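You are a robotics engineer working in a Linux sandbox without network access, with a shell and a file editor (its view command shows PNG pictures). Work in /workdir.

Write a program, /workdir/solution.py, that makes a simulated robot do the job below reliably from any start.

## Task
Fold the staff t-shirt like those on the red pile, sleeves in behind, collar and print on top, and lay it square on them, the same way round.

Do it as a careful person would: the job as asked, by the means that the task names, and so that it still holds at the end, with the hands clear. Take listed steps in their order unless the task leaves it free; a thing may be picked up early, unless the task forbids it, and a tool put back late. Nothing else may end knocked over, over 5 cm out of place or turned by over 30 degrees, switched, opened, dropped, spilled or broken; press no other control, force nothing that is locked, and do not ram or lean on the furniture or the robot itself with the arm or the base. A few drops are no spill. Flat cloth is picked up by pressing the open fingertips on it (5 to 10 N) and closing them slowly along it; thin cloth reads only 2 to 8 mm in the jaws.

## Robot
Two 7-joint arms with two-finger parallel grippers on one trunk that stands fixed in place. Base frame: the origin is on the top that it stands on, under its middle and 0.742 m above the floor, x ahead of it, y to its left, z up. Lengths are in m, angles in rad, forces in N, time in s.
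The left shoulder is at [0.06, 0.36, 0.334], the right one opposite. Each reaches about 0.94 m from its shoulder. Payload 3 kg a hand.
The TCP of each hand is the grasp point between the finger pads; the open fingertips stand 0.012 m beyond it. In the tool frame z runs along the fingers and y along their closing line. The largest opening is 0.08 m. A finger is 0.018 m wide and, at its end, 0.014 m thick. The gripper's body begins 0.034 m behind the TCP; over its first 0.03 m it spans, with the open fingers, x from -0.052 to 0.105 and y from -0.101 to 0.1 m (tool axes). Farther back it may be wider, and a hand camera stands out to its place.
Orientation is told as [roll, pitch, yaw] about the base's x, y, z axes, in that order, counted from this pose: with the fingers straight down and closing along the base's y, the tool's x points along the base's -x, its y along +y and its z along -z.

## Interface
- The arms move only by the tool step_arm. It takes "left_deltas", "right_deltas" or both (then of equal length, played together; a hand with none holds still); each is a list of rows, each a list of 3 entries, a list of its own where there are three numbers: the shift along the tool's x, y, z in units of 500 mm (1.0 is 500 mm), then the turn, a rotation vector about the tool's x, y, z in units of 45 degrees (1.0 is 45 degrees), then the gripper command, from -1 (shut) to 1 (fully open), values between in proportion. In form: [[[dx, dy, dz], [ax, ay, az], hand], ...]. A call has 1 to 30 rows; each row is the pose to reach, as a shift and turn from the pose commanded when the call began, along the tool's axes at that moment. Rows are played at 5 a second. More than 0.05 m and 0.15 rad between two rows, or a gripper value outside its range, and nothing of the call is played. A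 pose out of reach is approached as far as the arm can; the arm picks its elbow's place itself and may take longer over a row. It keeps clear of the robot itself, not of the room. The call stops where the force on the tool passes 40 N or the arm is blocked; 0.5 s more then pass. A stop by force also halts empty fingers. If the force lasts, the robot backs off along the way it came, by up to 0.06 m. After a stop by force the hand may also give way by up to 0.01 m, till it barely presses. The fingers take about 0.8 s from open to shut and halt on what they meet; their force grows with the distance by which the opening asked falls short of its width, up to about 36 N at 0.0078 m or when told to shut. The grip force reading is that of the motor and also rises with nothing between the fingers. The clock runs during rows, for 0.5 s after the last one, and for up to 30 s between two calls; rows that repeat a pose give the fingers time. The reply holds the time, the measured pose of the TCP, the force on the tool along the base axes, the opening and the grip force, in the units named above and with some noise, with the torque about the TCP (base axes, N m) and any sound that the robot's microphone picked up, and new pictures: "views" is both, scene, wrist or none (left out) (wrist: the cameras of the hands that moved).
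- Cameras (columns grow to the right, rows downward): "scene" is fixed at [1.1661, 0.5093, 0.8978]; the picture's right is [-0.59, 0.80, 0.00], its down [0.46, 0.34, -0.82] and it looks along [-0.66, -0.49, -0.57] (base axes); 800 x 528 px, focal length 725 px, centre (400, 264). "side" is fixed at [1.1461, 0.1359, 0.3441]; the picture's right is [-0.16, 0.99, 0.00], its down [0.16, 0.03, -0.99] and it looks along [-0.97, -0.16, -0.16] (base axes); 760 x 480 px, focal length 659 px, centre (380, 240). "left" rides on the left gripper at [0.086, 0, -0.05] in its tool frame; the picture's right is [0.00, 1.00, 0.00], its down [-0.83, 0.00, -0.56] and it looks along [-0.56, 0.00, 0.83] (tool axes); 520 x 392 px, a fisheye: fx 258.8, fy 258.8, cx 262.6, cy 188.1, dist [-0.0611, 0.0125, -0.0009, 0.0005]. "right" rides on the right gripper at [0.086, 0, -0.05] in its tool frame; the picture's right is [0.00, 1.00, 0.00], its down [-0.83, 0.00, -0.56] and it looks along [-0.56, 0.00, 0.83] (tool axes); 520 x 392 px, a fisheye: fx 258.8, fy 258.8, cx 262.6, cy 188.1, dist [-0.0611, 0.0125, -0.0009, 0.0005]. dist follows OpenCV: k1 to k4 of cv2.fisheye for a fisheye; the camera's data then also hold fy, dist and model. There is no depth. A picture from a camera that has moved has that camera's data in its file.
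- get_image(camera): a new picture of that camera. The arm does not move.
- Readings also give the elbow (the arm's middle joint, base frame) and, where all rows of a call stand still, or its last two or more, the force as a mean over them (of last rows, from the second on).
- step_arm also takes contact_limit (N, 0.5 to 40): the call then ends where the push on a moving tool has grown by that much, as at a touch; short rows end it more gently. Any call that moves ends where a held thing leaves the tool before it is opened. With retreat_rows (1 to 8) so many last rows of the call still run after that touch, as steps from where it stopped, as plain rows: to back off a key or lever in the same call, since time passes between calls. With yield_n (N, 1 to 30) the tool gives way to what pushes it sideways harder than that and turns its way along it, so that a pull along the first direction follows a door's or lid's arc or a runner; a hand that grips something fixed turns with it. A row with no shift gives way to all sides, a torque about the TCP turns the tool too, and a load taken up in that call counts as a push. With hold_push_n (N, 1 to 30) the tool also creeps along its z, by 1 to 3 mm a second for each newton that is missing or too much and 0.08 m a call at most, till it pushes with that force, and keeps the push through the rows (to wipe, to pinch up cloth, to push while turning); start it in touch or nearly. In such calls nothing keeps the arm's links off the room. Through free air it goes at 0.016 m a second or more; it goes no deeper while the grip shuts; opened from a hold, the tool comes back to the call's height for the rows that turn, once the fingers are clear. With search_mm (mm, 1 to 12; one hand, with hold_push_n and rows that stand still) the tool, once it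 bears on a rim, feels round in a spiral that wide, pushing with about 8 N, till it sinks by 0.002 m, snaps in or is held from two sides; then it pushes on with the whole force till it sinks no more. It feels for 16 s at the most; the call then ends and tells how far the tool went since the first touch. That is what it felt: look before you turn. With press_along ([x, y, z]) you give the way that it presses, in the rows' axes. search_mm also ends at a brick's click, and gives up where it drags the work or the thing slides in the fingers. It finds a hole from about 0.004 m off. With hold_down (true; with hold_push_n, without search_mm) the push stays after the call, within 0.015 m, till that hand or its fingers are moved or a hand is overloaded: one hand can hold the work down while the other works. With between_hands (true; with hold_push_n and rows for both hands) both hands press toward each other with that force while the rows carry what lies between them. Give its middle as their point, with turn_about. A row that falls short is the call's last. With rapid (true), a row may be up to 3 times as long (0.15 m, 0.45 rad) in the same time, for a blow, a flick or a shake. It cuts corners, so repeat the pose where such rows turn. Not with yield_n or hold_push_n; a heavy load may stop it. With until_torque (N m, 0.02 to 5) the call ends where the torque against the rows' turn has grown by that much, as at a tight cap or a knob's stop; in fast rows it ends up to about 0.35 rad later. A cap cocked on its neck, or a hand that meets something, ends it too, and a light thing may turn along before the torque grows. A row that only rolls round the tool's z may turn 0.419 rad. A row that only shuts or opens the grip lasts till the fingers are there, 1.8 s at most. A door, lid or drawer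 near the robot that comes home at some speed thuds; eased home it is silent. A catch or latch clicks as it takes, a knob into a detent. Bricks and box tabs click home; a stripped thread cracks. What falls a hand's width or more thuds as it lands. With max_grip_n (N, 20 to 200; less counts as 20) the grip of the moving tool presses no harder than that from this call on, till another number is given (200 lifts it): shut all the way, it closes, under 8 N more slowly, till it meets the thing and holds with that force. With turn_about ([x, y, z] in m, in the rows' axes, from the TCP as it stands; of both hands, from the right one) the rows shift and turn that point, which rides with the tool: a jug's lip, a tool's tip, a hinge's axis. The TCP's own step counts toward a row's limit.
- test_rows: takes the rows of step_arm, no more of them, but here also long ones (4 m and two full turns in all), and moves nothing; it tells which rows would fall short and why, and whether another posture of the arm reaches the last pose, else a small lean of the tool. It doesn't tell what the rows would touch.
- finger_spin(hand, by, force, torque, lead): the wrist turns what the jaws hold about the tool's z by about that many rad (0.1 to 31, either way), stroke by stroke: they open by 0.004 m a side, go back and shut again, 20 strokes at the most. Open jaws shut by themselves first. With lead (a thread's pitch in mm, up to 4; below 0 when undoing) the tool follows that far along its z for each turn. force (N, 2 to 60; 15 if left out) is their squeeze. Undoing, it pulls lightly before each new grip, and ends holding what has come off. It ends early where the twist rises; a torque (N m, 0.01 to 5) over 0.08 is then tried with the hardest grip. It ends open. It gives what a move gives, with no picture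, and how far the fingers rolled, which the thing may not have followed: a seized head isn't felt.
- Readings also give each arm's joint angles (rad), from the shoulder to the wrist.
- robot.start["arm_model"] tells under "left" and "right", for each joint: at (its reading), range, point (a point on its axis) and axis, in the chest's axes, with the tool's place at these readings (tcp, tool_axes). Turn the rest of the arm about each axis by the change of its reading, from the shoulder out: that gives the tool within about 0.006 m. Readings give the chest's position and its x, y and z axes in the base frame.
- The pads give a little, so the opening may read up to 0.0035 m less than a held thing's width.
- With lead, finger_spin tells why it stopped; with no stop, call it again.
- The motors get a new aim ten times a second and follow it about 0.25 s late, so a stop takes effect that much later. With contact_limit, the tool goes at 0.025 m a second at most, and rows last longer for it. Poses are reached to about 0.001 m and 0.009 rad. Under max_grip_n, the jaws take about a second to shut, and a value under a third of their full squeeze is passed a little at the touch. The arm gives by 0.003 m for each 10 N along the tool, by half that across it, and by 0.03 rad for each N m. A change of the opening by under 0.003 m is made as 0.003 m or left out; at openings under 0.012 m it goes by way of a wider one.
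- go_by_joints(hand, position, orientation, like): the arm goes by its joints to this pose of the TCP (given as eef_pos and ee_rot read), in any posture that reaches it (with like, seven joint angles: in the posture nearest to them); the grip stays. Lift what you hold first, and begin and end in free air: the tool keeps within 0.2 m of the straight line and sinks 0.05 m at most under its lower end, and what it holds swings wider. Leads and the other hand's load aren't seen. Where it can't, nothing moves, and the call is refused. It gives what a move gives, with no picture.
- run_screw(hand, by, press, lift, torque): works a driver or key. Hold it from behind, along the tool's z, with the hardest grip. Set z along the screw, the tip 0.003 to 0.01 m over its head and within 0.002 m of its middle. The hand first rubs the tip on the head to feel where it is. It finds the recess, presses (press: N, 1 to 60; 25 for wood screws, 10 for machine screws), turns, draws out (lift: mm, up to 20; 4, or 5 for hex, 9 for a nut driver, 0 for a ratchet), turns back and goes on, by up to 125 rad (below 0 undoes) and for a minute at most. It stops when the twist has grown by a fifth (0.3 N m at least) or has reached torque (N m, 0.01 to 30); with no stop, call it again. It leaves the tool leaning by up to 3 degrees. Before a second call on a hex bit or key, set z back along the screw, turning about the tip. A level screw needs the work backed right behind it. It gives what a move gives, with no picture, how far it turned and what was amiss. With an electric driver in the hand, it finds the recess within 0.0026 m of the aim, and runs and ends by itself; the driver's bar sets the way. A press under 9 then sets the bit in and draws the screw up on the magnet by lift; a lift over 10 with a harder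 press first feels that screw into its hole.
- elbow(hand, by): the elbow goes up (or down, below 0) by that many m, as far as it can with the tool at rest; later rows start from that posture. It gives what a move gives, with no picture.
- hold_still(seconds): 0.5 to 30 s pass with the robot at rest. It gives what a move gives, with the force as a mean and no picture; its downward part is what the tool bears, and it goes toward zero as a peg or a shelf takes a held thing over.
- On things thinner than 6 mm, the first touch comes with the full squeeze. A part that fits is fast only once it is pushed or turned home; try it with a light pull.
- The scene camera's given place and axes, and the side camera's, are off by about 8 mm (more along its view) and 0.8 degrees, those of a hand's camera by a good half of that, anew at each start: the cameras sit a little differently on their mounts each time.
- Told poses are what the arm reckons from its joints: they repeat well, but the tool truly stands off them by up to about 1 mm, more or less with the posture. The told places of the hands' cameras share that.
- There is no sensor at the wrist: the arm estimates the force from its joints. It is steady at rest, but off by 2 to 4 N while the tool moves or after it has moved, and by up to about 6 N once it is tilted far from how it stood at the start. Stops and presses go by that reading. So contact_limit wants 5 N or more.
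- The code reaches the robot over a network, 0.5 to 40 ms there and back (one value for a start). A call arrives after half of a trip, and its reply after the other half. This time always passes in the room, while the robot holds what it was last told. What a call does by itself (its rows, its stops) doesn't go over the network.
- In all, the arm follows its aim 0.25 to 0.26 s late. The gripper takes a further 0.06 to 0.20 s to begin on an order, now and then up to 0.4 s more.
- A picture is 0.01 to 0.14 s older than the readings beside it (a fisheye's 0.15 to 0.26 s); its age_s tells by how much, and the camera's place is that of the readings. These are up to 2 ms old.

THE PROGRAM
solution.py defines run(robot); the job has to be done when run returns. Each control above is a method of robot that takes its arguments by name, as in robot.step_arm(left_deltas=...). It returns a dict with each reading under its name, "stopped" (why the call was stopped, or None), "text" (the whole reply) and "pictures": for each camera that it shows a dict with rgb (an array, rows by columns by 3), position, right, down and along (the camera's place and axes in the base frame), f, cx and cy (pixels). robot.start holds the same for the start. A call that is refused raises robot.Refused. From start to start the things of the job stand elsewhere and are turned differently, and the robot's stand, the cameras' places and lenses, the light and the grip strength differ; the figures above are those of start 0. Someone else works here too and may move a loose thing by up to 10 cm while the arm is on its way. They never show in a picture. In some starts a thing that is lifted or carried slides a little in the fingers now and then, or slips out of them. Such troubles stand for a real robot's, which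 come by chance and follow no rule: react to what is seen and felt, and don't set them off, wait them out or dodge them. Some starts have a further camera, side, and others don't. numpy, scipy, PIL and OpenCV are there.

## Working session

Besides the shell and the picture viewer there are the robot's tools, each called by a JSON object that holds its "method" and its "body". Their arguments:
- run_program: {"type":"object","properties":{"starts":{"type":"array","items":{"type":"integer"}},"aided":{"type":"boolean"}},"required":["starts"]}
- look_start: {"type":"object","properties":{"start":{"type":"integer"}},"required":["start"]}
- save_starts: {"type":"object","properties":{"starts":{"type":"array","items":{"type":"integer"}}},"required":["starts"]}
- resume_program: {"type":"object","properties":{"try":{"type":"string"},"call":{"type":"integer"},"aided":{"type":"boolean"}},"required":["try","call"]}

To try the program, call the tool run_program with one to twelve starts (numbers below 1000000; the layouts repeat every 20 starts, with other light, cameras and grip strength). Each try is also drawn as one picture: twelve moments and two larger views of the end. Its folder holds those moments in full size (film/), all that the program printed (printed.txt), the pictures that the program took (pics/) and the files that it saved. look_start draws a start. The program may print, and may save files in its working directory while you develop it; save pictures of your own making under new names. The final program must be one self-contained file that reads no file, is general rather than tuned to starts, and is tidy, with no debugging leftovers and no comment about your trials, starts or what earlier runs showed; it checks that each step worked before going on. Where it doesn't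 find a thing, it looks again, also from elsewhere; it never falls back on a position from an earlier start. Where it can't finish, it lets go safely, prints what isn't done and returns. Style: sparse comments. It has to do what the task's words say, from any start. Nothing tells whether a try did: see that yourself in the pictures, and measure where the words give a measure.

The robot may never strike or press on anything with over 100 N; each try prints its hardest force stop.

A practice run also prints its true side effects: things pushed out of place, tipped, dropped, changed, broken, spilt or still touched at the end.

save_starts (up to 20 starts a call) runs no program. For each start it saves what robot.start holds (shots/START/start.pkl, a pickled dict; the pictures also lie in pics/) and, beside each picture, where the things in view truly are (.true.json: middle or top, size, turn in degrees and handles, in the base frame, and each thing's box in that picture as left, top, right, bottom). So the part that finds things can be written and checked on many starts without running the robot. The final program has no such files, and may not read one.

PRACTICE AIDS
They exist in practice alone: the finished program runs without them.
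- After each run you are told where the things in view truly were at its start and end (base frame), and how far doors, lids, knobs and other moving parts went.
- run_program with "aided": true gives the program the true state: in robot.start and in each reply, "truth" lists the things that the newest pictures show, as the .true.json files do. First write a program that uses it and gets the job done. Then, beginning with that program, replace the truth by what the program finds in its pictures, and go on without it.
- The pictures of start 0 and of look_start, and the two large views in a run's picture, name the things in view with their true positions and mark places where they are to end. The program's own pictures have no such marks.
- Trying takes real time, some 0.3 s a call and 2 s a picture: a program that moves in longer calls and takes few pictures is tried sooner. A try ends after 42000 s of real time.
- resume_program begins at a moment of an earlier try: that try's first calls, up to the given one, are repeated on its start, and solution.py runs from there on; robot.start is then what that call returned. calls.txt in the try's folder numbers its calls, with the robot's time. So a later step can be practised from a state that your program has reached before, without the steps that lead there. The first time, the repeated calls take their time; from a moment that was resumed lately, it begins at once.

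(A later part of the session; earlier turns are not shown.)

```bash
cd /workdir && cat dev/job.py
```

```text
HANG = np.array([0.38, 0.0, 1.04])
HANG_YAW = {"left": 0.55, "right": 3.54}
BACK_LENGTH = 0.66
FOLDED_LENGTH = 0.342
DIAGONAL = 0.732


class Job:
    def __init__(self, robot):
        self.arms = Arms(robot)
        self.trim = {h: np.zeros(3) for h in HANDS}
        self.table = -0.005
        self.pile = self.brink = None

    def holds(self, hand):
        return self.arms.aim[hand][2] == 0

    def go(self, *steps, **options):
        if not self.arms.move(*steps, **options):
            raise Setback(self.arms.reading["stopped"] or "a pose was out of reach")
        if any(self.holds(h) and self.arms.width(h) < 0.0006 for h in HANDS):
            raise Setback("the shirt is not in the fingers")

    def route(self, *stations):
        """Steps through stations {hand: (position, yaw, tilt)}, each hand leaning as its arm needs."""
        steps, standing = [], dict(self.arms.aim)
        now = {h: (p, *yaw_and_tilt(turn)) for h, (p, turn, _) in standing.items()}
        leaning = {h: now[h][2] for h in HANDS}
        for station in stations:
            legs = {}
            for h in filter(station.get, HANDS):
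                goal = (*station[h], *(None, now[h][1], np.zeros(3))[len(station[h]):])
                legs[h] = [(p, easy_yaw(h, p, yaw, 2 * np.pi), tilt) for p, yaw, tilt in (now[h], goal)]
                now[h] = goal
            count = np.ceil(max(max(length(b[0] - a[0]) / 0.14, abs(b[1] - a[1]) / 0.7, 1) for a, b in legs.values()))
            for f in np.arange(1, count + 1) / count:
                options, tilts = {}, {}
                for h, leg in legs.items():
                    p, yaw, tilt = (a + f * (b - a) for a, b in zip(*leg))
                    p = p if f == 1 or self.holds(h) else kept_clear(h, p)
                    tilts[h] = (TILTS + tilt)[length(TILTS + tilt) < 1.7]
                    cost = 0.04 * length(tilts[h] - tilt) ** 2 + 0.01 * (f < 1) * length(tilts[h] - leaning[h]) ** 2
                    options[h] = (p, spin(tilts[h]) @ down(yaw), cost)
                for h, i in best_pair(options, self.pile, standing).items():
                    standing[h], leaning[h] = (options[h][0], options[h][1][i]), tilts[h][i]
                steps.append({h: standing[h] for h in legs})
        return steps

    def overhead(self, hand, target, height, yaw=None):
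        ahead = toward(bearing(hand, target) if yaw is None else yaw)
        reach = (target - SHOULDER[hand]) * LEVEL
        place = kept_clear(hand, target + height * UP - unit(reach) * excess(length(reach) - 0.56))
        p, turn = camera_pose(place, target + 0.12 * height * ahead, np.cross(UP, ahead))
        return (p, *yaw_and_tilt(turn))

    def photograph(self, hands, *steps):
        self.go(*steps, {"rows": 2, **{h: () for h in hands}}, views="both", **FAST)  #dev
        #final self.go(*steps, {"rows": 2, **{h: () for h in hands}}, views="wrist", **FAST)
        return [View(self.arms.reading["pictures"][h], self.trim[h]) for h in hands]

    def look(self, station):
        """Pictures from the hands of a station; any other free hand goes aside."""
        free = [h for h in HANDS if not self.holds(h)]
        rise = {h: (self.arms.place(h) * LEVEL + 0.24 * UP,) for h in free if self.arms.place(h)[2] < 0.2}
        aside = {h: (np.array([0.36, 0.69 * SIDE[h], 0.36]), -0.3 * SIDE[h]) for h in free}
        steps = self.route(*filter(None, [rise, aside | station]))
        steps[-1] = {h: (*pose, 0.08) for h, pose in steps[-1].items()}
        views = self.photograph(list(station), *steps)
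        self.arms.raise_elbows(free)
        return views

    def pinch(self, grips, opening, slack=0.15, inward=0.0):
        """Pinch up cloth at {hand: (point, yaw)}; a hand leans only about its closing line."""
        twist, tilt = (m.ravel() for m in np.meshgrid(np.linspace(-slack, slack, 13), np.linspace(-0.64, 0.64, 33)))
        options = {}
        for h, (p, yaw) in grips.items():
            turns = spin((yaw + twist)[:, None] * UP) @ DOWNWARD @ spin(tilt[:, None] * [0, 1, 0])
            wound = excess(abs(wrap(yaw + twist - bearing(h, p) + 0.785 * SIDE[h])) - 2.3)
            cost = 0.1 * tilt ** 2 + 0.02 * (twist / slack) ** 2 + 0.2 * wound
            options[h] = (p + 0.016 * UP, turns, cost + 0.5 * strain(h, p + 0.075 * UP, turns, self.pile))
        chosen = best_pair(options, self.pile, self.arms.aim)
        turns = {h: options[h][1][i] for h, i in chosen.items()}
        spots = {h: grips[h][0] - 0.006 * turns[h][:, 2] * LEVEL + inward * abs(twist[i]) for h, i in chosen.items()}
        log('pinch',{h:(np.round(spots[h],3).tolist(),*np.round([grips[h][1],twist[i],tilt[i],strain(h,options[h][0],turns[h],self.pile)],2).tolist()) for h,i in chosen.items()})  #dev
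        for h, spot in spots.items():
            stations = [{h: (kept_clear(h, spot + 0.15 * UP), *yaw_and_tilt(turns[h]))}]
            if self.holds(h):
                self.go({h: (None, None, opening)})
                stations.insert(0, {h: (self.arms.place(h) + 0.1 * UP,)})
            self.go(*self.route(*stations), {h: (spot + 0.075 * UP, turns[h], opening)},
                    {h: (spot + 0.028 * UP,), "step": 0.012}, **FAST)
            self.arms.move({h: (spot - 0.012 * UP,)}, step=0.004, contact_limit=5)
        self.go({h: (None, None, 0.0) for h in grips}, views='both')  #dev
        #final self.go({h: (None, None, 0.0) for h in grips})

    def survey(self):
        views = self.look({"left": self.overhead("left", np.array([0.5, 0.3, 0]), 0.58),
                           "right": self.overhead("right", np.array([0.4, -0.14, 0]), 0.62)})
        self.pile, _ = find_pile(views, self.table)
        self.brink = find_brink(views, self.pile)
        return loose_cloth(views, self.pile)

    def measure_pile(self):
        """Seen from two opposite ways, the print also shows how far each camera sits off its told place."""
        target = self.pile(0.03, 0, PILE_HEIGHT)
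        views = [self.look({"right": self.overhead("right", target, 0.44, bearing("right", target) + turn)})[0]
                 for turn in (-0.6, np.pi - 0.6)]
        views += self.look({"left": self.overhead("left", self.pile(0.07), 0.48)})
        marks = [find_print(*plan_view([v], self.table + PILE_HEIGHT)) for v in views]
        for h, i in (("right", 0), ("left", 2)):
            self.trim[h] += ((marks[0] + marks[1]) / 2 - marks[i]) @ views[i].axes
        piles = [find_pile([View(v.camera, self.trim["right"])], self.table) for v in views[:2]]
        log('trim',self.trim,*[(p.origin.round(4),round(np.degrees(p.angle),1),f) for p,f in piles])  #dev
        self.pile = Frame((piles[0][0].origin + piles[1][0].origin) / 2, heading(piles[0][0].a + piles[1][0].a))

    def lift_by_tip(self, hand, heap):
        tip, out = tips(heap)[0]
        heap = loose_cloth(self.look({hand: self.overhead(hand, tip - 0.03 * out, 0.42)}), self.pile)
        tip, out = min(tips(heap), key=lambda t: length(t[0] - tip))
        spot = GRID[heap][length(GRID[heap] - tip) < 0.04].mean(0) + self.table * UP
        self.pinch({hand: (spot, heading(-out))}, 0.06, slack=1.1)
        self.table = self.pile.origin[2] = self.arms.place(hand)[2] - 0.0165
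        middle = GRID[heap].mean(0)
        self.hang(hand, {hand: ((spot + middle) / 2 + 0.25 * UP,)}, {hand: (middle + 0.65 * UP, HANG_YAW[hand])})

    def hang(self, hand, *stations, lower=0.0):
        tilt = 1.45 * toward(bearing(hand, HANG) - np.pi / 2)
        self.go(*self.route(*stations, {hand: (HANG - lower * UP, HANG_YAW[hand], tilt)}), **FAST)

    def take_lowest(self, hand):
        views, eye = [], HANG * LEVEL + 0.265 * UP
        for way in toward(-SIDE[hand] * np.radians([92, 148, 120])):
            p, turn = camera_pose(eye - 0.31 * way, eye + 0.065 * UP, np.cross(UP, way))
            views += self.photograph([hand], {hand: (p, turn, 0.08)})
        corner = lowest_corner(views, eye + 0.035 * UP)
        log('corner',corner)  #dev
        if corner is None:
            raise Setback("no hanging corner in view")
        turn, spot = spin(1.6 * np.cross(way, UP)) @ down(heading(way)), corner + 0.024 * UP
        self.go({hand: (spot - 0.11 * way, turn, 0.08)}, {hand: (spot + 0.008 * way,), "step": 0.025}, **FAST)
        self.go({hand: (None, None, 0.0)})

    def spread(self, holder):
        """Taut between a sleeve and the opposite hem corner, the shirt is swept onto the table, shoulders first."""
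        taker, (run, _) = OTHER[holder], spreading_site(self.pile, self.brink, holder)
        sleeve = run(0.17, 0.25, 0.04 + 0.03 * (pile_gap(self.pile, run(0.17, 0.25)) < 0.04))
        rays = sleeve + np.linspace(0, DIAGONAL - 0.02, 25)[:, None, None] * toward(run.angle - np.arange(VAR['beta'], 1.6, 0.03))
        ray = rays[:, np.argmin(3 * excess(blocked(rays).max(0) - 0.02) + 0.3 * awkward(taker, rays[-1])
                                - 0.2 * run.local(rays[-1])[0])]
        rest = ray[16:][np.argmin(awkward(taker, ray[16:]) + overhang(self.brink, ray[16:]) + 0.05 * run.local(ray[16:])[1])]
        log('spread',run.origin,np.degrees(run.angle),length(self.arms.place(holder) - self.arms.place(taker)),np.array(run.local(ray[-1])),np.array(run.local(rest)))  #dev

        def hold(*places):
            return {h: (p, run.angle + turn) for h, p, turn in zip((holder, taker), places, (-np.pi / 2, np.pi / 2))}

        def taut(p, slope=0.5):
            return hold(p, p + DIAGONAL * (np.sin(slope) * UP - np.cos(slope) * run.l))

        self.go(*self.route(hold(run(0.05, 0.27, 0.58), run(0.05, -0.39, 0.64)), taut(run(-0.09, 0.2, 0.31))), **FAST)
        self.arms.raise_elbows(HANDS)
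        steps = self.route(taut(run(-0.11, 0.2, 0.235)), taut(sleeve))
        self.go(steps[0] | {"rows": 3}, *steps[1:], views='scene', **FAST)
        self.go(*self.route({taker: (ray[-3] + 0.27 * UP,)}, {taker: (ray[-1] + 0.1 * UP,)},
                            {taker: (0.95 * rest + 0.05 * sleeve + 0.065 * UP,)}), step=0.045)
        self.go({taker: (None, None, 0.08)})
        return Frame(run(0.013, 0.005), run.angle - 0.33)

    def look_at(self, target):
        hand = min(HANDS, key=lambda h: self.holds(h) + abs(length((target - SHOULDER[h]) * LEVEL) - 0.4))
        return self.look({hand: self.overhead(hand, target, 0.46)})

    def take_shoulders(self, site):
        neck, edges = find_collar(loose_cloth(self.look_at(site(0.05, -0.03)), self.pile), site, 0.08)
        if neck is None:
            raise Setback("the collar does not lie open")
        log('neck',neck.origin,np.degrees(neck.angle),np.array(site.local(neck.origin)))  #dev
        grips = {}
        for h, edge, side in zip(HANDS if neck.a[0] > 0 else HANDS[::-1], edges, (1, -1)):
            i = round(VAR['d'] / CELL)
            inward = heading(edge[i + 6] - edge[i - 12]) - side * np.pi / 2
            grips[h] = (edge[i] + 0.018 * toward(inward) + self.table * UP, inward + np.pi * (h == "left" or neck.a[0] < 0))
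        self.pinch({h: grips[h] for h in sorted(grips, key=self.holds)}, VAR['o'], slack=0.7, inward=0.022 * neck.a)
        return neck

    def halve(self, neck, facing):
        """Hanging by its shoulders, the shirt is laid down hem first and then back over itself."""
        site, _ = halving_site(self.pile, self.brink, facing)
        half, level = 0.07 + 0.906 * VAR['d'] - 0.46 * VAR['o'], 0.42 * VAR['d']
        drop, hem = BACK_LENGTH - level + 0.012, 2 * FOLDED_LENGTH - BACK_LENGTH
        log('halve',site.origin,np.degrees(site.angle),half,drop)  #dev

        def hold(along, up, tilt=0.0, s=0.0, toe=0.0):
            return {h: (site(along, facing * SIDE[h] * (half + s), up),
                        site.angle + np.pi * (h == "left" or facing < 0) - facing * SIDE[h] * toe, tilt * site.l) for h in HANDS}

        hanging = hold(0.12, drop + 0.08)
        rise = {h: (kept_clear(h, 0.8 * self.arms.place(h) + 0.2 * hanging[h][0] + 0.1 * UP),) for h in HANDS}
        self.go(*self.route(rise, hanging), **FAST)
        for test in ((0,-.02),(0,-.01),(0,0),(0,.01),(0,0,.44),(0,0,-.44),(.45,0)):  #dev
            log('test',test); self.arms.move(*self.route(hold(0.12,drop+.08,*test)),{"rows":5})  #dev
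        self.go(*self.route(hold(hem - 0.01, drop + 0.06, VAR['p'])), {"rows": 5}, views='both')
        self.arms.raise_elbows(HANDS)
        self.go(*self.route(hold(hem, drop + 0.01, VAR['p']), hold(hem + 0.14, drop - 0.10, VAR['p']), hold(0.375, drop - 0.305)), step=0.03, views='scene')
        end = hold(level, 0.025)
        for p, _, _ in end.values():
            p[2] += np.interp(pile_gap(self.pile, p), [0.04, 0.12, 0.14], [PILE_HEIGHT + 0.008, 0.012, 0])
        self.go(*self.route(hold(0.19, 0.205), {h: (p + 0.02 * site.a + 0.04 * UP,) for h, (p, _, _) in end.items()}, end), step=0.03, views='scene')
        self.go({h: (None, None, 0.04) for h in HANDS})
        return site

    def take_crease(self, site):
        views = self.look_at(site(0.17, 0.03))
        cloth, ink = plan_view(views, self.table + 0.012)
        middle = find_print(cloth, ink * (length((GRID - site(0.24)) * LEVEL) < 0.11))
        if middle is None:
            raise Setback("the print is not on top")
        rim, horns = rim_and_horns(loose_cloth(views, self.pile))
        horn = min(rim[horns], key=lambda p: length(p - site(-0.016, 0.0775)))
        log('horn',np.array(site.local(horn)),np.array(site.local(middle)))  #dev
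        if length(horn - site(-0.016, 0.0775)) > 0.045:
            horn = site(-0.016, 0.0775)
        angle = heading(middle - horn) + np.arcsin(0.0775 / length(middle - horn))
        shirt = Frame(Frame(horn * LEVEL, angle)(0.016, -0.0775, self.table), angle)
        fold = 0.15 + np.nanmedian(run_out(cloth, shirt(0.15, CREASE + np.linspace(-0.02, 0.02, 5)), shirt.a, 0.28))
        log('crease',shirt.origin,np.degrees(wrap(shirt.angle-site.angle)),np.array(site.local(shirt.origin)),fold,0.15+run_out(cloth, shirt(0.15, [-.14,0,.14]), shirt.a, 0.28),shirt.local(middle)[0])  #dev
        near = np.clip(2 * fold - BACK_LENGTH + 0.035, 0.05, 0.08)
        self.pinch({"right": (shirt(near, CREASE), shirt.angle), "left": (shirt(fold - 0.03, CREASE), shirt.angle + np.pi)}, VAR['ro'])
        return shirt, fold

    def lay_on_pile(self, shirt, fold):
        """Hanging by one crease, the shirt tucks its far side under as it is laid out and back."""
        pile = self.pile
        start, turn = shirt(fold - 0.172), wrap(pile.angle - shirt.angle + 1) - 1
        along = {h: (self.arms.place(h) - start) @ shirt.a for h in HANDS}

        def hold(across, up, tilt=0.0, share=1.0):
            f = Frame(start + share * (pile.origin - start), shirt.angle + share * turn)
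            station = {h: (f(along[h], across, PILE_HEIGHT + up), f.angle + np.pi * (h == "left"), -tilt * f.a) for h in HANDS}
            for h, (p, _, _) in station.items():
                while length(p - SHOULDER[h]) > 0.925:
                    p += 0.003 * unit((SHOULDER[h] - p) @ f.l * f.l)
            return station

        self.go(*self.route(hold(CREASE - 0.01, 0.06, share=0), hold(0.0, 0.3, share=0)), views='scene')
        self.go(*self.route(*[hold(0.03 + 0.13 * s, 0.54, share=s) for s in np.linspace(0.15, 1, 2 + int(abs(turn) / 0.4))]), {"rows": 3}, views='both')
        self.arms.raise_elbows(HANDS)
        self.go(*self.route(hold(0.07, 0.52)), {"rows": 3}, step=0.02)
        self.go(*self.route(hold(-0.075, 0.385), hold(-0.15, 0.30)), step=0.025, views='scene')
        self.go(*self.route(hold(0.01, 0.135, 0.3), hold(0.127, 0.03, 0.5)), step=0.025, views='both')
        self.go({h: (None, None, 0.035) for h in HANDS})
        self.go({h: (self.arms.place(h) - 0.07 * self.arms.aim[h][1][:, 2],) for h in HANDS}, step=0.02)
        self.look({"right": self.overhead("right", pile.origin, 0.5)})
        self.arms.robot.get_image(camera='side') if 'side' in self.arms.robot.start['pictures'] else 0  #dev


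XS=[(.36,.183),(.405,.124),(.311,.008),(.412,.079),(.311,-.072),(.421,-.047),(.391,.128),(.398,-.067),(.376,.064),(.424,.104),(.314,.011),(.383,.114),(.333,.055),(.396,.184),(.352,.025),(.374,.199),(.303,.069),(.3,-.039),(.444,.007),(.495,.132)]  #dev
def run(robot):
    n=int(np.argmin(length(np.array(XS)-robot.shirt['centre'][:2])))
    order=[2,10,18,17,4,7,0,1,3,11,15,13]; k=order.index(n) if n in order else 0
    VAR.update(d=(.125,.145)[k%2],p=(0,.4)[k//2%2],o=(.05,.05,.04)[k%3],beta=1.25,ro=.05); log(n,VAR)
    job = Job(robot)
    heap = job.survey()
    job.measure_pile()
    holder = min(HANDS, key=lambda h: halving_site(job.pile, job.brink, SIDE[h])[1] + spreading_site(job.pile, job.brink, h)[1])
    job.lift_by_tip(holder, heap)
    job.take_lowest(OTHER[holder])
    site = job.spread(holder)
    site = job.halve(job.take_shoulders(site), SIDE[holder])
    job.lay_on_pile(*job.take_crease(site))
```

```bash
cd /workdir && cat dev/plan.py && cat dev/motion.py
```

```text
VAR={}  #dev
CREASE = 0.146
SHOULDER_GRIP = 0.175


def awkward(hand, p, mast=0.21):
    """How hard it is for a hand to work above a point: too near or far, or by the mast or the other arm."""
    p, own = p * LEVEL, SHOULDER[hand] * LEVEL
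    reach, across = length(p - own), length(p - SHOULDER[OTHER[hand]] * LEVEL)
    past = own + unit(p - own) * np.clip(-unit(p - own) @ own, 0, reach)[..., None]
    return (0.5 * excess(0.30 - reach) + 3 * excess(0.23 - reach) + 3 * excess(reach - 0.74)
            + 3 * excess(mast - length(p)) + 3 * excess(0.14 - length(past))
            + 0.3 * excess(0.31 - across) + 3 * excess(0.25 - across))


def kept_clear(hand, p):
    for centre, room in ((0, 0.2), (SHOULDER[hand], 0.26), (SHOULDER[OTHER[hand]], 0.31)):
        away = (p - centre) * LEVEL
        p = p + unit(away) * excess(room - length(away))
    return p


def blocked(p):
    return excess(0.075 - length(p * LEVEL)) + sum(excess(0.11 - length((p - s) * LEVEL)) for s in SHOULDER.values())


def overhang(brink, p):
    over = np.maximum(brink.local(p)[0], -0.1 - brink.local(p)[1])
    return excess(over + 0.015) + 0.03 * excess(over + 0.1) + blocked(p)


def overlap(pile, p):
    return excess(0.02 - pile_gap(pile, p)) + 0.03 * excess(0.08 - pile_gap(pile, p))


def best_site(cost, degrees, height):
    x, y, angle = (m.ravel() for m in np.meshgrid(np.arange(0.08, 0.62, 0.01), np.arange(-0.28, 0.385, 0.01),
                                                  np.radians(np.arange(*degrees, 5.0))))
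    sites = Frame(np.stack([x, y, np.full_like(x, height)], -1), angle)
    costs = cost(sites)
    return Frame(sites.origin[costs.argmin()], angle[costs.argmin()]), costs.min()


def halving_site(pile, brink):
    """Where the neck of the halved shirt is to lie; its right side may rest on the pile."""
    def cost(site):
        total = awkward("right", site(0.06, CREASE)) + awkward("left", site(0.31, CREASE))
        total += sum(awkward(h, site(along, SIDE[h] * SHOULDER_GRIP)) for h in HANDS for along in (0.055, 0.35))
        total += sum(overhang(brink, site(0, across)) + 0.5 * overlap(pile, site(0, across)) for across in (0, 0.08))
        for across, on_table, off_pile in ((-0.23, 0.3, 0.1), (-0.12, 1, 0.2), (0.04, 2, 1), (0.14, 3, 3), (0.23, 1, 1)):
            for p in (site(along, across) for along in (0.04, 0.19, 0.345)):
                total += on_table * overhang(brink, p) + off_pile * overlap(pile, p)
        return total

    return best_site(cost, (-10, 71), pile.origin[2])


def spreading_site(pile, brink):
    """Where the neck is to land, and the way of the sweep."""
    def cost(site):
        total = awkward("left", site(0.12, 0.165)) + awkward("right", site(0, -0.19)) + awkward("right", site(0.3, -0.33))
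        total += sum(0.5 * awkward("left", site(*p), mast=0.165) for p in ((-0.11, 0.2), (-0.03, 0.215), (0.17, 0.25)))
        total += sum(blocked(site(-0.14, across)) for across in np.linspace(-0.4, 0.1, 11))
        for p in ((-0.01, -0.23), (0.02, -0.19), (-0.04, -0.16), (-0.05, -0.06), (0, 0.09), (0.08, 0.2), (0.14, 0.17)):
            total += 2 * overhang(brink, site(*p)) + 2 * overlap(pile, site(*p))
        for p in ((0.17, 0.27), (0.21, 0.1), (0.25, -0.05), (0.28, -0.2), (0.32, -0.33), (0.03, -0.33)):
            total += 0.4 * overhang(brink, site(*p))
        return total + 0.1 * overlap(pile, site(0.06, -0.3))

    return best_site(cost, (-30, 51), pile.origin[2])


LIMB_RADII = np.array([0.04, 0.04, 0.04, 0.03, 0.06, 0.065, 0.055, 0.085, 0.07, 0.07, 0.08, 0.07])
PALM = np.array([[-0.052, 0, -0.034], [0.105, 0, -0.034], [0, 0.1, -0.034], [0, -0.1, -0.034]])
TILTS = np.array([(x, y, 0) for x in np.arange(-1.6, 1.61, 0.08) for y in np.arange(-1.6, 1.61, 0.08)
                  if np.hypot(x, y) < 1.62])


def limbs(hand, p, turn):
    """Spheres along an arm with its elbow up, and the distance from its shoulder to its wrist."""
    x, y, z = np.moveaxis(turn, -1, 0)
    shoulder = SHOULDER[hand]
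    back = shoulder - (p - 0.207 * z)
    wrist = p - 0.207 * z + 0.088 * unit(back - z * np.sum(back * z, -1, keepdims=True))
    span, way = length(wrist - shoulder), unit(wrist - shoulder)
    cos = np.clip((span ** 2 - 0.0475) / (0.654 * span), -1, 1)[..., None]
    elbow = shoulder + 0.327 * (cos * way + np.sqrt(1 - cos ** 2) * unit(UP - way * way[..., 2:]))
    spheres = [p - 0.065 * z + s * y for s in (-0.07, 0, 0.07)] + [p - 0.06 * z + 0.086 * x]
    spheres += [p - s * z for s in (0.14, 0.207, 0.25)] + [wrist + s * (elbow - wrist) for s in (0, 0.33, 0.66, 1)]
    return np.stack(spheres + [(elbow + shoulder) / 2], -2), span


def strain(hand, p, turns, pile, other=None):
    spheres, span = limbs(hand, p, turns)
    cost = excess(0.25 - span) + 3 * excess(0.22 - span) + excess(span - 0.68) + 3 * excess(span - 0.71)
    cost += excess(LIMB_RADII + 0.05 - length(spheres * LEVEL)).max(-1)
    for h, shoulder in SHOULDER.items():
        gap = spheres - shoulder
        gap[..., 2] = excess(gap[..., 2])
        cost += excess(LIMB_RADII + 0.11 - length(gap))[..., :7 if h == hand else None].max(-1)
    cost += excess(LIMB_RADII + 0.165 - length(spheres - SHOULDER[OTHER[hand]] * [1, 0.86, 1])).max(-1)
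    palm = p + np.swapaxes(turns @ PALM.T, -1, -2)
    floor = pile.origin[2] + PILE_HEIGHT * (pile_gap(pile, palm) < 0.01) if pile else 0
    cost += 5 * excess(floor + 0.018 - palm[..., 2]).max(-1)
    if other is not None:
        gaps = length(spheres[..., None, :] - limbs(OTHER[hand], *other[:2])[0])
        gap = (gaps - LIMB_RADII[:, None] - LIMB_RADII).min((-1, -2))
        cost += 0.5 * excess(0.085 - gap) + 2 * excess(0.065 - gap)
    return cost


def best_pair(options, pile, standing):
    """From {hand: (position, orientations, their costs)}, the orientations that suit both arms."""
    chosen, poses = {}, {h: None if h in options else standing[h] for h in HANDS}
    for hand in list(options) * len(options):
        p, turns, cost = options[hand]
        chosen[hand] = np.argmin(cost + strain(hand, p, turns, pile, poses[OTHER[hand]]))
        poses[hand] = (p, turns[chosen[hand]])
    return chosen
from contextlib import suppress

import cv2
import numpy as np
from scipy import ndimage
from scipy.optimize import least_squares
from scipy.spatial.transform import Rotation

HANDS = ("left", "right")
OTHER = {"left": "right", "right": "left"}
SIDE = {"left": 1.0, "right": -1.0}
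SHOULDER = {h: np.array([0.06, 0.36 * SIDE[h], 0.334]) for h in HANDS}
UP = np.array([0.0, 0.0, 1.0])
LEVEL = np.array([1.0, 1.0, 0.0])
DOWNWARD = np.diag([-1.0, 1.0, -1.0])
CAMERA_AT = np.array([0.086, 0.0, -0.05])
CAMERA_AXES = np.array([[0, 1, 0], [-0.8268, 0, -0.5625], [-0.5625, 0, 0.8268]]).T
FAST = dict(rapid=True, step=0.07, swing=0.24)


class Setback(Exception):
    pass


def unit(v):
    v = np.asarray(v, float)
    return v / (np.linalg.norm(v, axis=-1, keepdims=True) + 1e-12)


def length(v):
    return np.linalg.norm(v, axis=-1)


def heading(v):
    return np.arctan2(v[1], v[0])


def toward(angle):
    return np.stack([np.cos(angle), np.sin(angle), np.zeros_like(angle, float)], -1)


def wrap(angle, period=2 * np.pi):
    return (angle + period / 2) % period - period / 2


def excess(x):
    return np.maximum(x, 0)


def spin(rotvec):
    return Rotation.from_rotvec(rotvec).as_matrix()


def down(yaw):
    return spin(yaw * UP) @ DOWNWARD


def bearing(hand, p):
    return heading(p - SHOULDER[hand])


def easy_yaw(hand, p, yaw, period=np.pi):
    middle = bearing(hand, p) - 0.785 * SIDE[hand]
    return middle + wrap(yaw - middle, period)


def yaw_and_tilt(turn):
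    tilt = unit(np.cross(-UP, turn[:, 2])) * np.arccos(min(1, -turn[2, 2]))
    return heading(spin(-tilt) @ turn[:, 1]) - np.pi / 2, tilt


def camera_pose(place, target, right):
    along = unit(np.subtract(target, place))
    right = unit(right - along * np.dot(right, along))
    axes = np.stack([right, np.cross(along, right), along], 1)
    turn = Rotation.from_matrix(axes @ CAMERA_AXES.T).as_matrix()
    return place - turn @ CAMERA_AT, turn


class Arms:
    """Plays steps of the form {hand: (position, orientation, opening)}; None keeps a value."""

    def __init__(self, robot):
        self.robot = robot
        self.reading = robot.start
        self.aim = {h: (*self.measured(h), 0.08 if self.width(h) > 0.02 else 0.0) for h in HANDS}

    def measured(self, hand):
        turn = Rotation.from_euler("xyz", self.reading[hand + "_ee_rot"]).as_matrix()
        return np.array(self.reading[hand + "_eef_pos"]), turn @ DOWNWARD

    def place(self, hand):
        return self.aim[hand][0]

    def width(self, hand):
        return self.reading[hand + "_gripper_width"]

    def track(self, steps, step, swing):
        now = {h: self.aim[h] for h in HANDS if any(h in s for s in steps)}
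        track = {h: [] for h in now}
        for s in steps:
            goal, turns, count = {}, {}, s.get("rows", 1)
            for h, old in now.items():
                new = (*s.get(h, ()), None, None, None)
                goal[h] = tuple(o if n is None else n for o, n in zip(old, new))
                turns[h] = Rotation.from_matrix(old[1].T @ goal[h][1]).as_rotvec()
                need = max(length(goal[h][0] - old[0]) / s.get("step", step), length(turns[h]) / swing)
                count = max(count, int(np.ceil(need)))
            for h, (p, turn, opening) in now.items():
                track[h] += [(p + f * (goal[h][0] - p), turn @ spin(f * turns[h]), goal[h][2])
                             for f in np.arange(1, count + 1) / count]
            now = goal
        return track

    def rows(self, track):
        rows = {}
        for h, poses in track.items():
            p, turn, _ = self.aim[h]
            rows[h + "_deltas"] = [[(turn.T @ (q - p) / 0.5).tolist(),
                                    (Rotation.from_matrix(turn.T @ r).as_rotvec() * 4 / np.pi).tolist(),
                                    opening / 0.04 - 1] for q, r, opening in poses]
        return rows

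    def test(self, *steps):
        track = self.track(steps, 9, 1.6)
        return self.robot.test_rows(**self.rows(track))

    def move(self, *steps, step=0.04, swing=0.13, views=None, **options):
        track = self.track(steps, step, swing)
        count = len(next(iter(track.values())))
        for first in range(0, count, 30):
            part = {h: poses[first:first + 30] for h, poses in track.items()}
            if views and first + 30 >= count:
                options["views"] = views
            self.reading = self.robot.step_arm(**self.rows(part), **options)
            for h, poses in part.items():
                cut = self.reading["stopped"] or h + " hand out of reach" in self.reading["text"]
                self.aim[h] = (*self.measured(h), poses[-1][2]) if cut else poses[-1]
            if self.reading["stopped"]:
                return False
        return all(length(self.place(h) - poses[-1][0]) < 0.03 for h, poses in track.items())

    def raise_elbows(self, hands):
        for h in hands:
            p, turn, opening = self.aim[h]
            outward = unit(np.cross(UP, p - 0.207 * turn[:, 2] - SHOULDER[h]))
            if opening == 0.08 and abs(self.reading[h + "_joint angles"][2]) > 1.3:
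                way = bearing(h, p)
                roll = SIDE[h] * (easy_yaw(h, p, yaw_and_tilt(turn)[0], 2 * np.pi) - way)
                with suppress(self.robot.Refused):
                    self.reading = self.robot.go_by_joints(
                        hand=h, position=p.tolist(), like=[-SIDE[h] * way, 0, 0, 2, 0, 1.4, roll],
                        orientation=Rotation.from_matrix(turn @ DOWNWARD).as_euler("xyz").tolist())
            elif abs((self.reading[h + "_elbow"] - SHOULDER[h]) @ outward) > 0.11:
                with suppress(self.robot.Refused):
                    self.reading = self.robot.elbow(hand=h, by=0.2)
```

```bash
cd /workdir && cat dev/sight.py && cat dev/spy.py && cat dev/fake.py dev/patch.py && cat dev/t_plan.py
```

```text
CELL = 0.0025
CORNER = np.array([-0.2, -0.8, 0.0])
GRID = CORNER + CELL * np.stack(np.meshgrid(np.arange(500), np.arange(700), [0], indexing="ij"), -1)[:, :, 0]
PILE_HEIGHT = 0.04
PILE_SIZE = np.array([0.345, 0.27])


class Frame:
    """A place on the table with a direction: `a` runs from collar to fold, `l` to its left."""

    def __init__(self, origin, angle):
        self.origin, self.angle = np.asarray(origin, float), angle
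        self.a, self.l = toward(angle), toward(angle + np.pi / 2)

    def __call__(self, along=0.0, across=0.0, up=0.0):
        along, across, up = (np.asarray(v, float)[..., None] for v in (along, across, up))
        return self.origin + along * self.a + across * self.l + up * UP

    def local(self, p):
        return np.sum((p - self.origin) * self.a, -1), np.sum((p - self.origin) * self.l, -1)


def pile_gap(pile, p):
    along, across = pile.local(p)
    return np.maximum(abs(along) - PILE_SIZE[0] / 2, abs(across) - PILE_SIZE[1] / 2)


class View:
    """A hand camera's picture as layers that can be read at points of the room (NaN where unseen)."""

    def __init__(self, picture, trim=(0, 0, 0)):
        self.camera = picture
        self.axes = np.stack([picture[axis] for axis in ("right", "down", "along")], 1)
        self.position = picture["position"] + self.axes @ trim
        rgb = cv2.GaussianBlur(picture["rgb"].astype(np.float32), (0, 0), 0.6)
        plain = (rgb.min(2) > 40) & (rgb.max(2) < 240) & (rgb.min(2) > 0.65 * rgb.max(2))
        if plain.sum() > 500:
            rgb /= np.median(rgb[plain] / rgb[plain][:, 1:2], 0)
        r, g, b = np.moveaxis(rgb, 2, 0)
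        row, col = np.indices(r.shape)
        across = abs(col - picture["cx"])
        hidden = (row > 335) | ((row > 250) & (across > 60)) | (np.hypot(across, row - picture["cy"]) > 250)
        blind = np.where(hidden, np.nan, 0)
        self.ink = np.clip(np.minimum(((g - b) / (r + 30) - 0.10) / 0.15, (g - 70) / 70), 0, 1) + blind
        self.cloth = np.clip(((r - g) / (r + 20) - 0.17) / 0.25 + 1.2 * self.ink, 0, 1)
        self.grey = np.log(g + 10) + blind

    def read(self, layer, points):
        c = self.camera
        x, y, z = np.moveaxis((points - self.position) @ self.axes, -1, 0)
        r = np.hypot(x, y) + 1e-9
        t = np.arctan2(r, z)
        scale = t * np.polyval([*c["dist"][::-1], 1], t * t) / r
        where = [c["fy"] * scale * y + c["cy"], c["f"] * scale * x + c["cx"]]
        return ndimage.map_coordinates(getattr(self, layer), where, order=1, cval=np.nan)


def common(views, layer, points):
    return np.nan_to_num(np.fmin.reduce([v.read(layer, points) for v in views]))


def clearest(views, layer, points):
    """Each point as seen by the nearest camera that has it in view."""
    values = np.array([v.read(layer, points) for v in views])
    distance = np.array([length(points - v.position) for v in views]) + 9 * np.isnan(values)
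    return np.nan_to_num(np.take_along_axis(values, distance.argmin(0)[None], 0)[0])


def blur(field, size):
    return cv2.GaussianBlur(field.astype(np.float32), (0, 0), size / CELL)


def lookup(field, points):
    cells = np.moveaxis((points - CORNER)[..., :2] / CELL, -1, 0)
    return ndimage.map_coordinates(field, cells, order=1, mode="nearest")


def largest(mask):
    labels, count = ndimage.label(mask)
    return labels == np.argmax(np.bincount(labels.ravel())[1:]) + 1 if count else mask


def outline(mask):
    contours, _ = cv2.findContours(mask.astype(np.uint8), cv2.RETR_EXTERNAL, cv2.CHAIN_APPROX_NONE)
    cells = max(contours, key=len)[:, 0]
    return GRID[cells[:, 1], cells[:, 0]]


def run_out(cloth, starts, way, reach):
    """How far the cloth goes on from each start along a direction (NaN if it does not end within reach)."""
    steps = np.arange(0, reach, 0.001)
    bare = lookup(cloth, np.atleast_2d(starts)[:, None] + steps[:, None] * way) < 0.5
    return np.where(bare.any(1) & ~bare[:, 0], steps[bare.argmax(1)], np.nan)


def sides(cloth, frame, reach=0.21):
    """Distances from a folded shirt's axes to its left, right, fold and collar edges."""
    along, across = np.linspace(-0.12, 0.14, 14), np.linspace(-0.11, 0.11, 12)
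    return (along, across, *(run_out(cloth, frame(along), s * frame.l, reach - 0.04) for s in (1, -1)),
            *(run_out(cloth, frame(0, across), s * frame.a, reach) for s in (1, -1)))


def plan_view(views, height):
    return [clearest(views, layer, GRID + height * UP) for layer in ("cloth", "ink")]


def find_print(cloth, ink):
    emblem = largest((blur(ink, 0.012) > 0.4) & (blur(cloth - ink, 0.04) > 0.15))
    return GRID[emblem].mean(0) if emblem.sum() * CELL ** 2 > 0.004 else None


def find_pile(views, table):
    cloth, ink = plan_view(views, table + PILE_HEIGHT)
    middle = find_print(cloth, ink)
    if middle is None:
        return None, 0
    middle[2] = table
    angles = np.radians(np.arange(0, 360, 3.0))
    guesses = Frame((middle - 0.075 * toward(angles))[:, None], angles[:, None])
    along, across = (m.ravel() for m in np.meshgrid(np.linspace(-0.21, 0.21, 43), np.linspace(-0.17, 0.17, 35)))
    weight = np.where((abs(along) < PILE_SIZE[0] / 2) & (abs(across) < PILE_SIZE[1] / 2), 2.0, -1.0)
    best = np.argmax(lookup(cloth, guesses(along, across)) @ weight)
    pile = Frame(guesses.origin[best, 0], angles[best])
    for _ in range(2):
        along, across, left, right, fold, collar = sides(cloth, pile)

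        def misfit(q):
            return np.concatenate([left - q[1] - q[2] * along - PILE_SIZE[1] / 2,
                                   right + q[1] + q[2] * along - PILE_SIZE[1] / 2,
                                   fold - q[0] + q[2] * across - PILE_SIZE[0] / 2,
                                   collar + q[0] - q[2] * across - PILE_SIZE[0] / 2])

        q = least_squares(lambda q: np.nan_to_num(misfit(q)), np.zeros(3), loss="soft_l1", f_scale=0.004).x
        pile = Frame(pile(q[0], q[1]), pile.angle + q[2])
    return pile, np.mean(abs(misfit(q)) < 0.015)


def find_brink(views, pile):
    """The table's front edge: a line at table height that every view shows in the same place."""
    angles = pile.angle + np.radians(np.arange(-40, 40, 0.5))
    offsets, run = np.arange(0.15, 0.45, 0.003), np.arange(-0.1, 0.86, 0.008)
    scores = []
    for angle in angles:
        points = Frame(pile.origin, angle)(offsets[:, None], run)
        contrast = []
        for v in views:
            grey = np.where(v.read("cloth", points) > 0.1, np.nan, v.read("grey", points))
            jump = abs((grey[3:] - grey[:-3]).reshape(len(offsets) - 3, -1, 6).mean(2))
            contrast.append(np.minimum(np.nan_to_num(jump), 0.25).mean(1))
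        scores.append(contrast)
    scores = np.array(scores)
    agreed = ndimage.maximum_filter(scores, (3, 1, 7)).min(1) + 0.2 * scores.mean(1)
    i, j = np.unravel_index(agreed.argmax(), agreed.shape)
    return Frame(pile.origin + (offsets[j] + 0.0045) * toward(angles[i]), angles[i])


def loose_cloth(views, pile, height=0.005):
    cloth = common(views, "cloth", GRID + (pile.origin[2] + height) * UP)
    mask = largest(blur((cloth > 0.5) & (pile_gap(pile, GRID) > 0.02), 0.004) > 0.5)
    return ndimage.binary_fill_holes(mask) if mask.sum() * CELL ** 2 > 0.015 else None


def tips(mask):
    """Points where the cloth's outline sticks out, each with its outward direction, the sharpest first."""
    rim = outline(mask)
    around = lookup(blur(mask, 0.05), rim) + 0.3 * lookup(blur(mask, 0.02), rim)
    found = []
    for i in np.argsort(around):
        if all(length(rim[i] - p) > 0.08 for p, _ in found):
            near = GRID[mask][length(GRID[mask] - rim[i]) < 0.07]
            found.append((rim[i], unit(rim[i] - near.mean(0))))
    return found


def rim_and_horns(mask):
    """The outline, anticlockwise in even steps, and the indices of its sharp outward corners."""
    rim = ndimage.gaussian_filter1d(outline(mask), 1.0, axis=0, mode="wrap")
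    if np.cross(rim, np.roll(rim, -1, 0))[:, 2].sum() < 0:
        rim = rim[::-1]
    run = np.cumsum(length(rim - np.roll(rim, 1, 0)))
    rim = np.stack([np.interp(np.arange(0, run[-1], CELL), run, c, period=run[-1]) for c in rim.T], 1)
    before, after = unit(rim - np.roll(rim, 7, 0)), unit(np.roll(rim, -7, 0) - rim)
    bend = np.arctan2(np.cross(before, after)[:, 2], np.sum(before * after, 1))
    return rim, np.flatnonzero((bend > 0.35) & (bend == ndimage.maximum_filter1d(bend, 15, mode="wrap")))


def find_collar(mask, expected, leeway):
    """The neck's frame and the shoulders' edges, left then right: two horns on the outline with a hollow between."""
    rim, horns = rim_and_horns(mask)
    best, found = 3.0, (None, None)
    for i in horns:
        for j in horns[(abs((horns - i) % len(rim) * CELL - 0.17) < 0.06)]:
            neck = Frame((rim[i] + rim[j]) / 2, heading(rim[i] - rim[j]) - np.pi / 2)
            hollow = neck.local(np.roll(rim, -i, 0)[:(j - i) % len(rim)])[0]
            edges = [rim[(k + way * np.arange(70)) % len(rim)] for k, way in ((i, -1), (j, 1))]
            slopes = [np.arctan2(*neck.local(neck.origin + e[40] - e[0]) * np.array([1, s])) for e, s in zip(edges, (1, -1))]
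            misfit = length([(length(rim[i] - rim[j]) - 0.155) / 0.025, np.log(max(hollow.mean(), 1e-4) / 0.013) / 0.55,
                             *((slope - 0.5) / 0.3 for slope in slopes), wrap(neck.angle - expected.angle) / 0.5,
                             length((neck.origin - expected.origin) * LEVEL) / leeway])
            if misfit < best:
                best, found = misfit, (Frame(neck(0.016, 0, expected.origin[2]), neck.angle), edges)
    log('collar', best)  #dev
    return found


def lowest_corner(views, centre):
    """The lowest part of the hanging cloth near a point, from its outlines in several views."""
    span = np.arange(-0.17, 0.17, 0.005)
    points = centre + np.stack(np.meshgrid(span, span, span[12:], indexing="ij"), -1)
    labels, _ = ndimage.label(np.all([v.read("cloth", points) > 0.4 for v in views], 0), np.ones((3, 3, 3)))
    solid = points[(np.bincount(labels.ravel()) > 150)[labels] & (labels > 0)]
    if not len(solid):
        return None
    bottom = solid[np.argsort(solid[:, 2])[3]]
    end = solid[(solid[:, 2] < bottom[2] + 0.03) & (length(solid - bottom) < 0.06)]
    return np.append(end.mean(0)[:2], bottom[2])


import json as _json, time as _time, traceback as _tb
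_LOG=open('log.txt','w')
def log(*a):
    print(*[np.round(x,4).tolist() if isinstance(x,(np.ndarray,float)) else x for x in a],file=_LOG,flush=True)
class Spy:
    def __init__(s,robot): s._r=robot; s.start=robot.start; s.Refused=robot.Refused; s.n=0; s.truth=robot.start.get('truth'); s.shirt=None; s.note(robot.start)
    def note(s,r):
        for t in r.get('truth') or []:
            if t['name']=='staff t-shirt': s.shirt=t; log('   truth',t)
    def __getattr__(s,name):
        def call(**k):
            t0=_time.time(); s.n+=1
            try: r=getattr(s._r,name)(**k)
            except s.Refused as e: log('#',s.n,name,'REFUSED',e); raise
            for c,v in (r.get('pictures') or {}).items():
                cv2.imwrite(f'c{s.n:03d}_{c}.png',v['rgb'][...,::-1])
                _json.dump({k:(x.tolist() if isinstance(x,np.ndarray) else x) for k,x in v.items() if k!='rgb'},open(f'c{s.n:03d}_{c}.json','w'))
            extra=[l for l in r['text'].split('\n') if not l.startswith(('left_','right_','chest','time_s','left joints allow','right joints allow','stops so far','stopped in'))]
            fn=[f.name for f in _tb.extract_stack() if f.filename==__file__ and f.name not in('call','move','run','test','fits','go')][-2:]
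            if 'left_eef_pos' in r and name!='test_rows':
                log('#',s.n,'/'.join(fn),'t',r['time_s'],*[f"{h[0]}{np.round(r[h+'_eef_pos'],3).tolist()} w{r[h+'_gripper_width']}" for h in HANDS if h+'_deltas' in k or k.get('hand')==h],list(r.get('pictures') or '') or '',r['stopped'] or '',extra or '')
                log('   state',*[(r[h+'_joint angles'],r[h+'_force']) for h in HANDS],'real',round(_time.time()-t0,1))
            else: log('#',s.n,'/'.join(fn),name,extra)
            s.note(r)
            return r
        return call
_run=run
def run(robot):
    try: _run(Spy(robot))
    except Exception: log(_tb.format_exc()); print('EXC')
# kinematic dry run with a rough IK: catches exceptions, over-long rows, joint limits
import sys,pickle,json,os,glob,numpy as np,cv2
sys.path.insert(0,'/workdir/dev'); import vis
from scipy.spatial.transform import Rotation as Rot
from scipy.optimize import least_squares
R0=np.diag([-1.,1,-1])
def rod(a,t):
    K=np.array([[0,-a[2],a[1]],[a[2],0,-a[0]],[-a[1],a[0],0]]); return np.eye(3)+np.sin(t)*K+(1-np.cos(t))*K@K
def fk(m,q):
    R=np.eye(3);t=np.zeros(3);A=[];P=[]
    for a,p,d in zip(m['axis'],m['point'],q-np.array(m['at'])):
        a=np.array(a)/np.linalg.norm(a);p=np.array(p)+[0,0,.334];A.append(R@a);P.append(R@p+t)
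        r=rod(a,d); t=t+R@(p-r@p); R=R@r
    p=R@(np.array(m['tcp'])+[0,0,.334])+t;A=np.array(A);P=np.array(P)
    return p,R@np.array(m['tool_axes']).T,np.vstack([np.cross(A,p-P).T,A.T]),P
def ik(m,q,p,R):
    lo,hi=np.array(m['range']).T;lo[3]=.55;mid=(lo+hi)/2
    for i in range(25):
        a,b,J,_=fk(m,q);e=np.r_[p-a,Rot.from_matrix(R@b.T).as_rotvec()]
        u=(q-mid)/(hi-mid); W=np.diag(np.maximum(1-u**4,.01)); Ji=W@J.T@np.linalg.inv(J@W@J.T+2e-4*np.eye(6))
        dq=Ji@e+(np.eye(7)-Ji@J)@(-.05*u**5-.02*u*[0,0,1,0,0,0,0])*(i<8); q=np.clip(q+dq/max(1,abs(dq).max()/.2),lo,hi)
        if i>8 and np.linalg.norm(e)<1e-3: break
    return q,np.linalg.norm(e[:3]),np.linalg.norm(e[3:])
class Fake:
    class Refused(Exception): pass
    def __init__(s,n):
        s.start=pickle.load(open(f'/workdir/shots/{n}/start.pkl','rb')); s.start['truth']=json.load(open(f'/workdir/shots/{n}/pics/000_scene.true.json'))['things']
        s.st=dict(s.start); s.st.pop('truth'); s.st['pictures']={}; s.n=0; s.q={h:np.array(s.start[h+'_joint angles']) for h in('left','right')}; s.z=s.start['truth'][1]['foot_top_z'][0]-.02
        s.src=[vis.load(glob.glob(f'/workdir/runs/00[89]_start{n}')[0]+'/c001_'+h) for h in('left','right')]
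    def pose(s,h): return np.array(s.st[h+'_eef_pos']),Rot.from_euler('xyz',s.st[h+'_ee_rot']).as_matrix()@R0
    def pic(s,h):
        c=dict(s.start['pictures'][h]);p,R=s.pose(h);c['position']=p+R@solution.CAMERA_AT;c['right'],c['down'],c['along']=(R@solution.CAMERA_AXES).T
        v,u=np.indices((392,520));x,y=(u-c['cx'])/c['f'],(v-c['cy'])/c['fy'];td=np.hypot(x,y)+1e-9;t=td.copy()
        for i in range(6): t=td/np.polyval([*c['dist'][::-1],1],t*t)
        d=np.stack([np.sin(t)*x/td,np.sin(t)*y/td,np.cos(t)],-1)@np.array([c['right'],c['down'],c['along']])
        P=c['position']+d*((c['position'][2]-.01)/np.maximum(-d[...,2],1e-3))[...,None];src=s.src[1];uv=vis.project(src,P).astype('f')
        c['rgb']=cv2.remap(src['rgb'],uv[...,0],uv[...,1],1);return c
    def step_arm(s,rapid=False,**k):
        s.n+=1; s.st['pictures']={}; s.st['stopped']=None
        for h in('left','right'):
            rows=k.get(h+'_deltas')
            if not rows: continue
            assert len(rows)<=30; json.dumps(rows)
            p,R=s.pose(h)
            d=np.array([[0,0,0]]+[r[0] for r in rows])*.5; w=Rot.from_rotvec(np.array([[0,0,0]]+[r[1] for r in rows])*np.pi/4)
            m=3 if rapid else 1
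            assert np.linalg.norm(np.diff(d,axis=0),axis=1).max()<=.05*m and (w[:-1].inv()*w[1:]).magnitude().max()<=.15*m
            assert all(abs(r[2])<=1 for r in rows); bad=[]
            for i in range(1,len(d)):
                s.q[h],e,f=ik(s.start['arm_model'][h],s.q[h],p+R@d[i],R@w[i].as_matrix())
                if e>.005 or f>.03: bad.append((i,round(e,3),round(f,2),np.round(p+R@d[i],2).tolist(),np.round(s.q[h],1).tolist()))
            if bad: print('  IK',s.n,[f.name for f in __import__('traceback').extract_stack()][3:-4],h,len(bad),*map(str,max(bad,key=lambda b:b[1]+.1*b[2])))
            e=p+R@d[-1]
            if k.get('contact_limit') or k.get('hold_push_n'): e[2]=s.z+.016; s.st['stopped']='touch' if k.get('contact_limit') else None
            s.st[h+'_eef_pos']=list(e); s.st[h+'_ee_rot']=list(Rot.from_matrix(R@w[-1].as_matrix()@R0).as_euler('xyz')); n=len(rows)
            s.st[h+'_gripper_width']=max(.005,(rows[-1][2]+1)*.04); s.st[h+'_joint angles']=np.round(s.q[h],2).tolist()
            if k.get('views') in('both','wrist'): s.st['pictures'][h]=s.pic(h)
        s.st['time_s']+=n*.2+.5
        return dict(s.st)
    def get_image(s,camera): s.n+=1; return dict(s.st,pictures={camera:s.pic(camera) if camera in s.q else s.start['pictures'][camera]})
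    def hold_still(s,seconds): s.n+=1; return dict(s.st)
os.makedirs('/tmp/fk',exist_ok=True); os.chdir('/tmp/fk'); sys.path.insert(0,'/workdir')
import solution,time
if os.path.exists('/workdir/dev/patch.py'): exec(open('/workdir/dev/patch.py').read())
for n in sys.argv[1:]:
    t=time.time(); f=Fake(n); solution.run(f); print(n,round(f.st['time_s']),f.n,round(time.time()-t,1))
S=solution
S.lowest_corner=lambda v,a:np.array([.39,.02,.27])
S.find_collar=lambda m,e,l:(e,[e(-.016+np.arange(70)*.0025*.45,s*(.08+np.arange(70)*.0025*.89))*S.LEVEL for s in(1,-1)])
_o=S.Job.take_crease
def take_crease(s,site):
    ro=S.run_out; S.run_out=lambda *a:np.array([.2]); fp=S.find_print; S.rim_and_horns=lambda m:(np.array([site(-.016,.08)]),[0]); S.find_print=lambda *a:site(.24)
    try: return _o(s,site)
    finally: S.run_out=ro; S.find_print=fp
S.Job.take_crease=take_crease
Fake.elbow=lambda s,**k:dict(s.st)
Fake.go_by_joints=lambda s,**k:dict(s.st)
import sys,glob,time; sys.path.insert(0,'dev')
from vis import *
exec(''.join(open(f'dev/{n}.py').read() for n in('motion','sight','plan')))
o=pickle.load(open('dev/layouts.pkl','rb')); ims=[]
for s in range(20):
    pile,br=Frame(*o[s][:2]),Frame(*o[s][2:4]); t0=time.time()
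    h,ch=halving_site(pile,br); run,c=spreading_site(pile,br); sp=Frame(run(.013,.005),run.angle-.29); tip=o[s][4] if len(o[s])>4 else None
    print(s,np.round(h.origin[:2],2),round(np.degrees(h.angle)),round(ch,2),'crease gap',np.round(pile_gap(pile,h([.06,.31],CREASE)),2),'over',np.round(br.local(h(.345,[.146,.23]))[0],2),'spread',np.round(run.origin[:2],2),round(np.degrees(run.angle)),round(c,2))
    im=np.full((275,400,3),255,np.uint8); px=lambda p:(int((0.9-p[1])/.004),int((1.0-p[0])/.004))
    cv2.line(im,px(br(0,-.3)),px(br(0,1.3)),(0,0,0))
    cv2.fillPoly(im,[np.array([px(pile(a*.172,b*.135)) for a,b in((1,1),(1,-1),(-1,-1),(-1,1))])],(255,150,150))
    for p,r in(((0,0),.05),((.06,.36),.08),((.06,-.36),.08)): cv2.circle(im,px(p),int(r/.004),(120,120,120),-1)
    v=[View(load(glob.glob(f'runs/00[89]_start{s}')[0]+'/c001_'+k)) for k in HANDS]; tip,out=tips(loose_cloth(v,pile))[0]; cv2.arrowedLine(im,px(tip-.06*out),px(tip),(255,0,255),2); print('     tip',tip[:2].round(2),round(length((tip-SHOULDER['left'])*LEVEL),2))
    cv2.polylines(im,[np.array([px(h(a,b)) for a,b in((0,0),(-.02,.08),(.03,.23),(.14,.35),(.25,.23),(.33,.23),(.33,-.23),(.25,-.23),(.14,-.35),(.03,-.23),(-.02,-.08))])],True,(0,0,255))
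    cv2.line(im,px(h(.035,.138)),px(h(.305,.138)),(0,0,255),2)
    cv2.polylines(im,[np.array([px(sp(a,b)) for a,b in((.14,.35),(.03,.23),(-.02,.08),(0,0),(.35,0),(0,0),(-.02,-.08),(.03,-.23),(.14,-.35))])],False,(0,160,0))
    cv2.polylines(im,[np.array([px(run(*p)) for p in((-.11,-.42),(-.11,.2),(.17,.25),(.35,-.33))])],False,(0,200,200))
    cv2.putText(im,str(s),(5,20),0,0.7,(0,0,0),2); ims.append(im)
cv2.imwrite('v/a.jpg',grid(ims,5)[...,::-1],[1,90])
```

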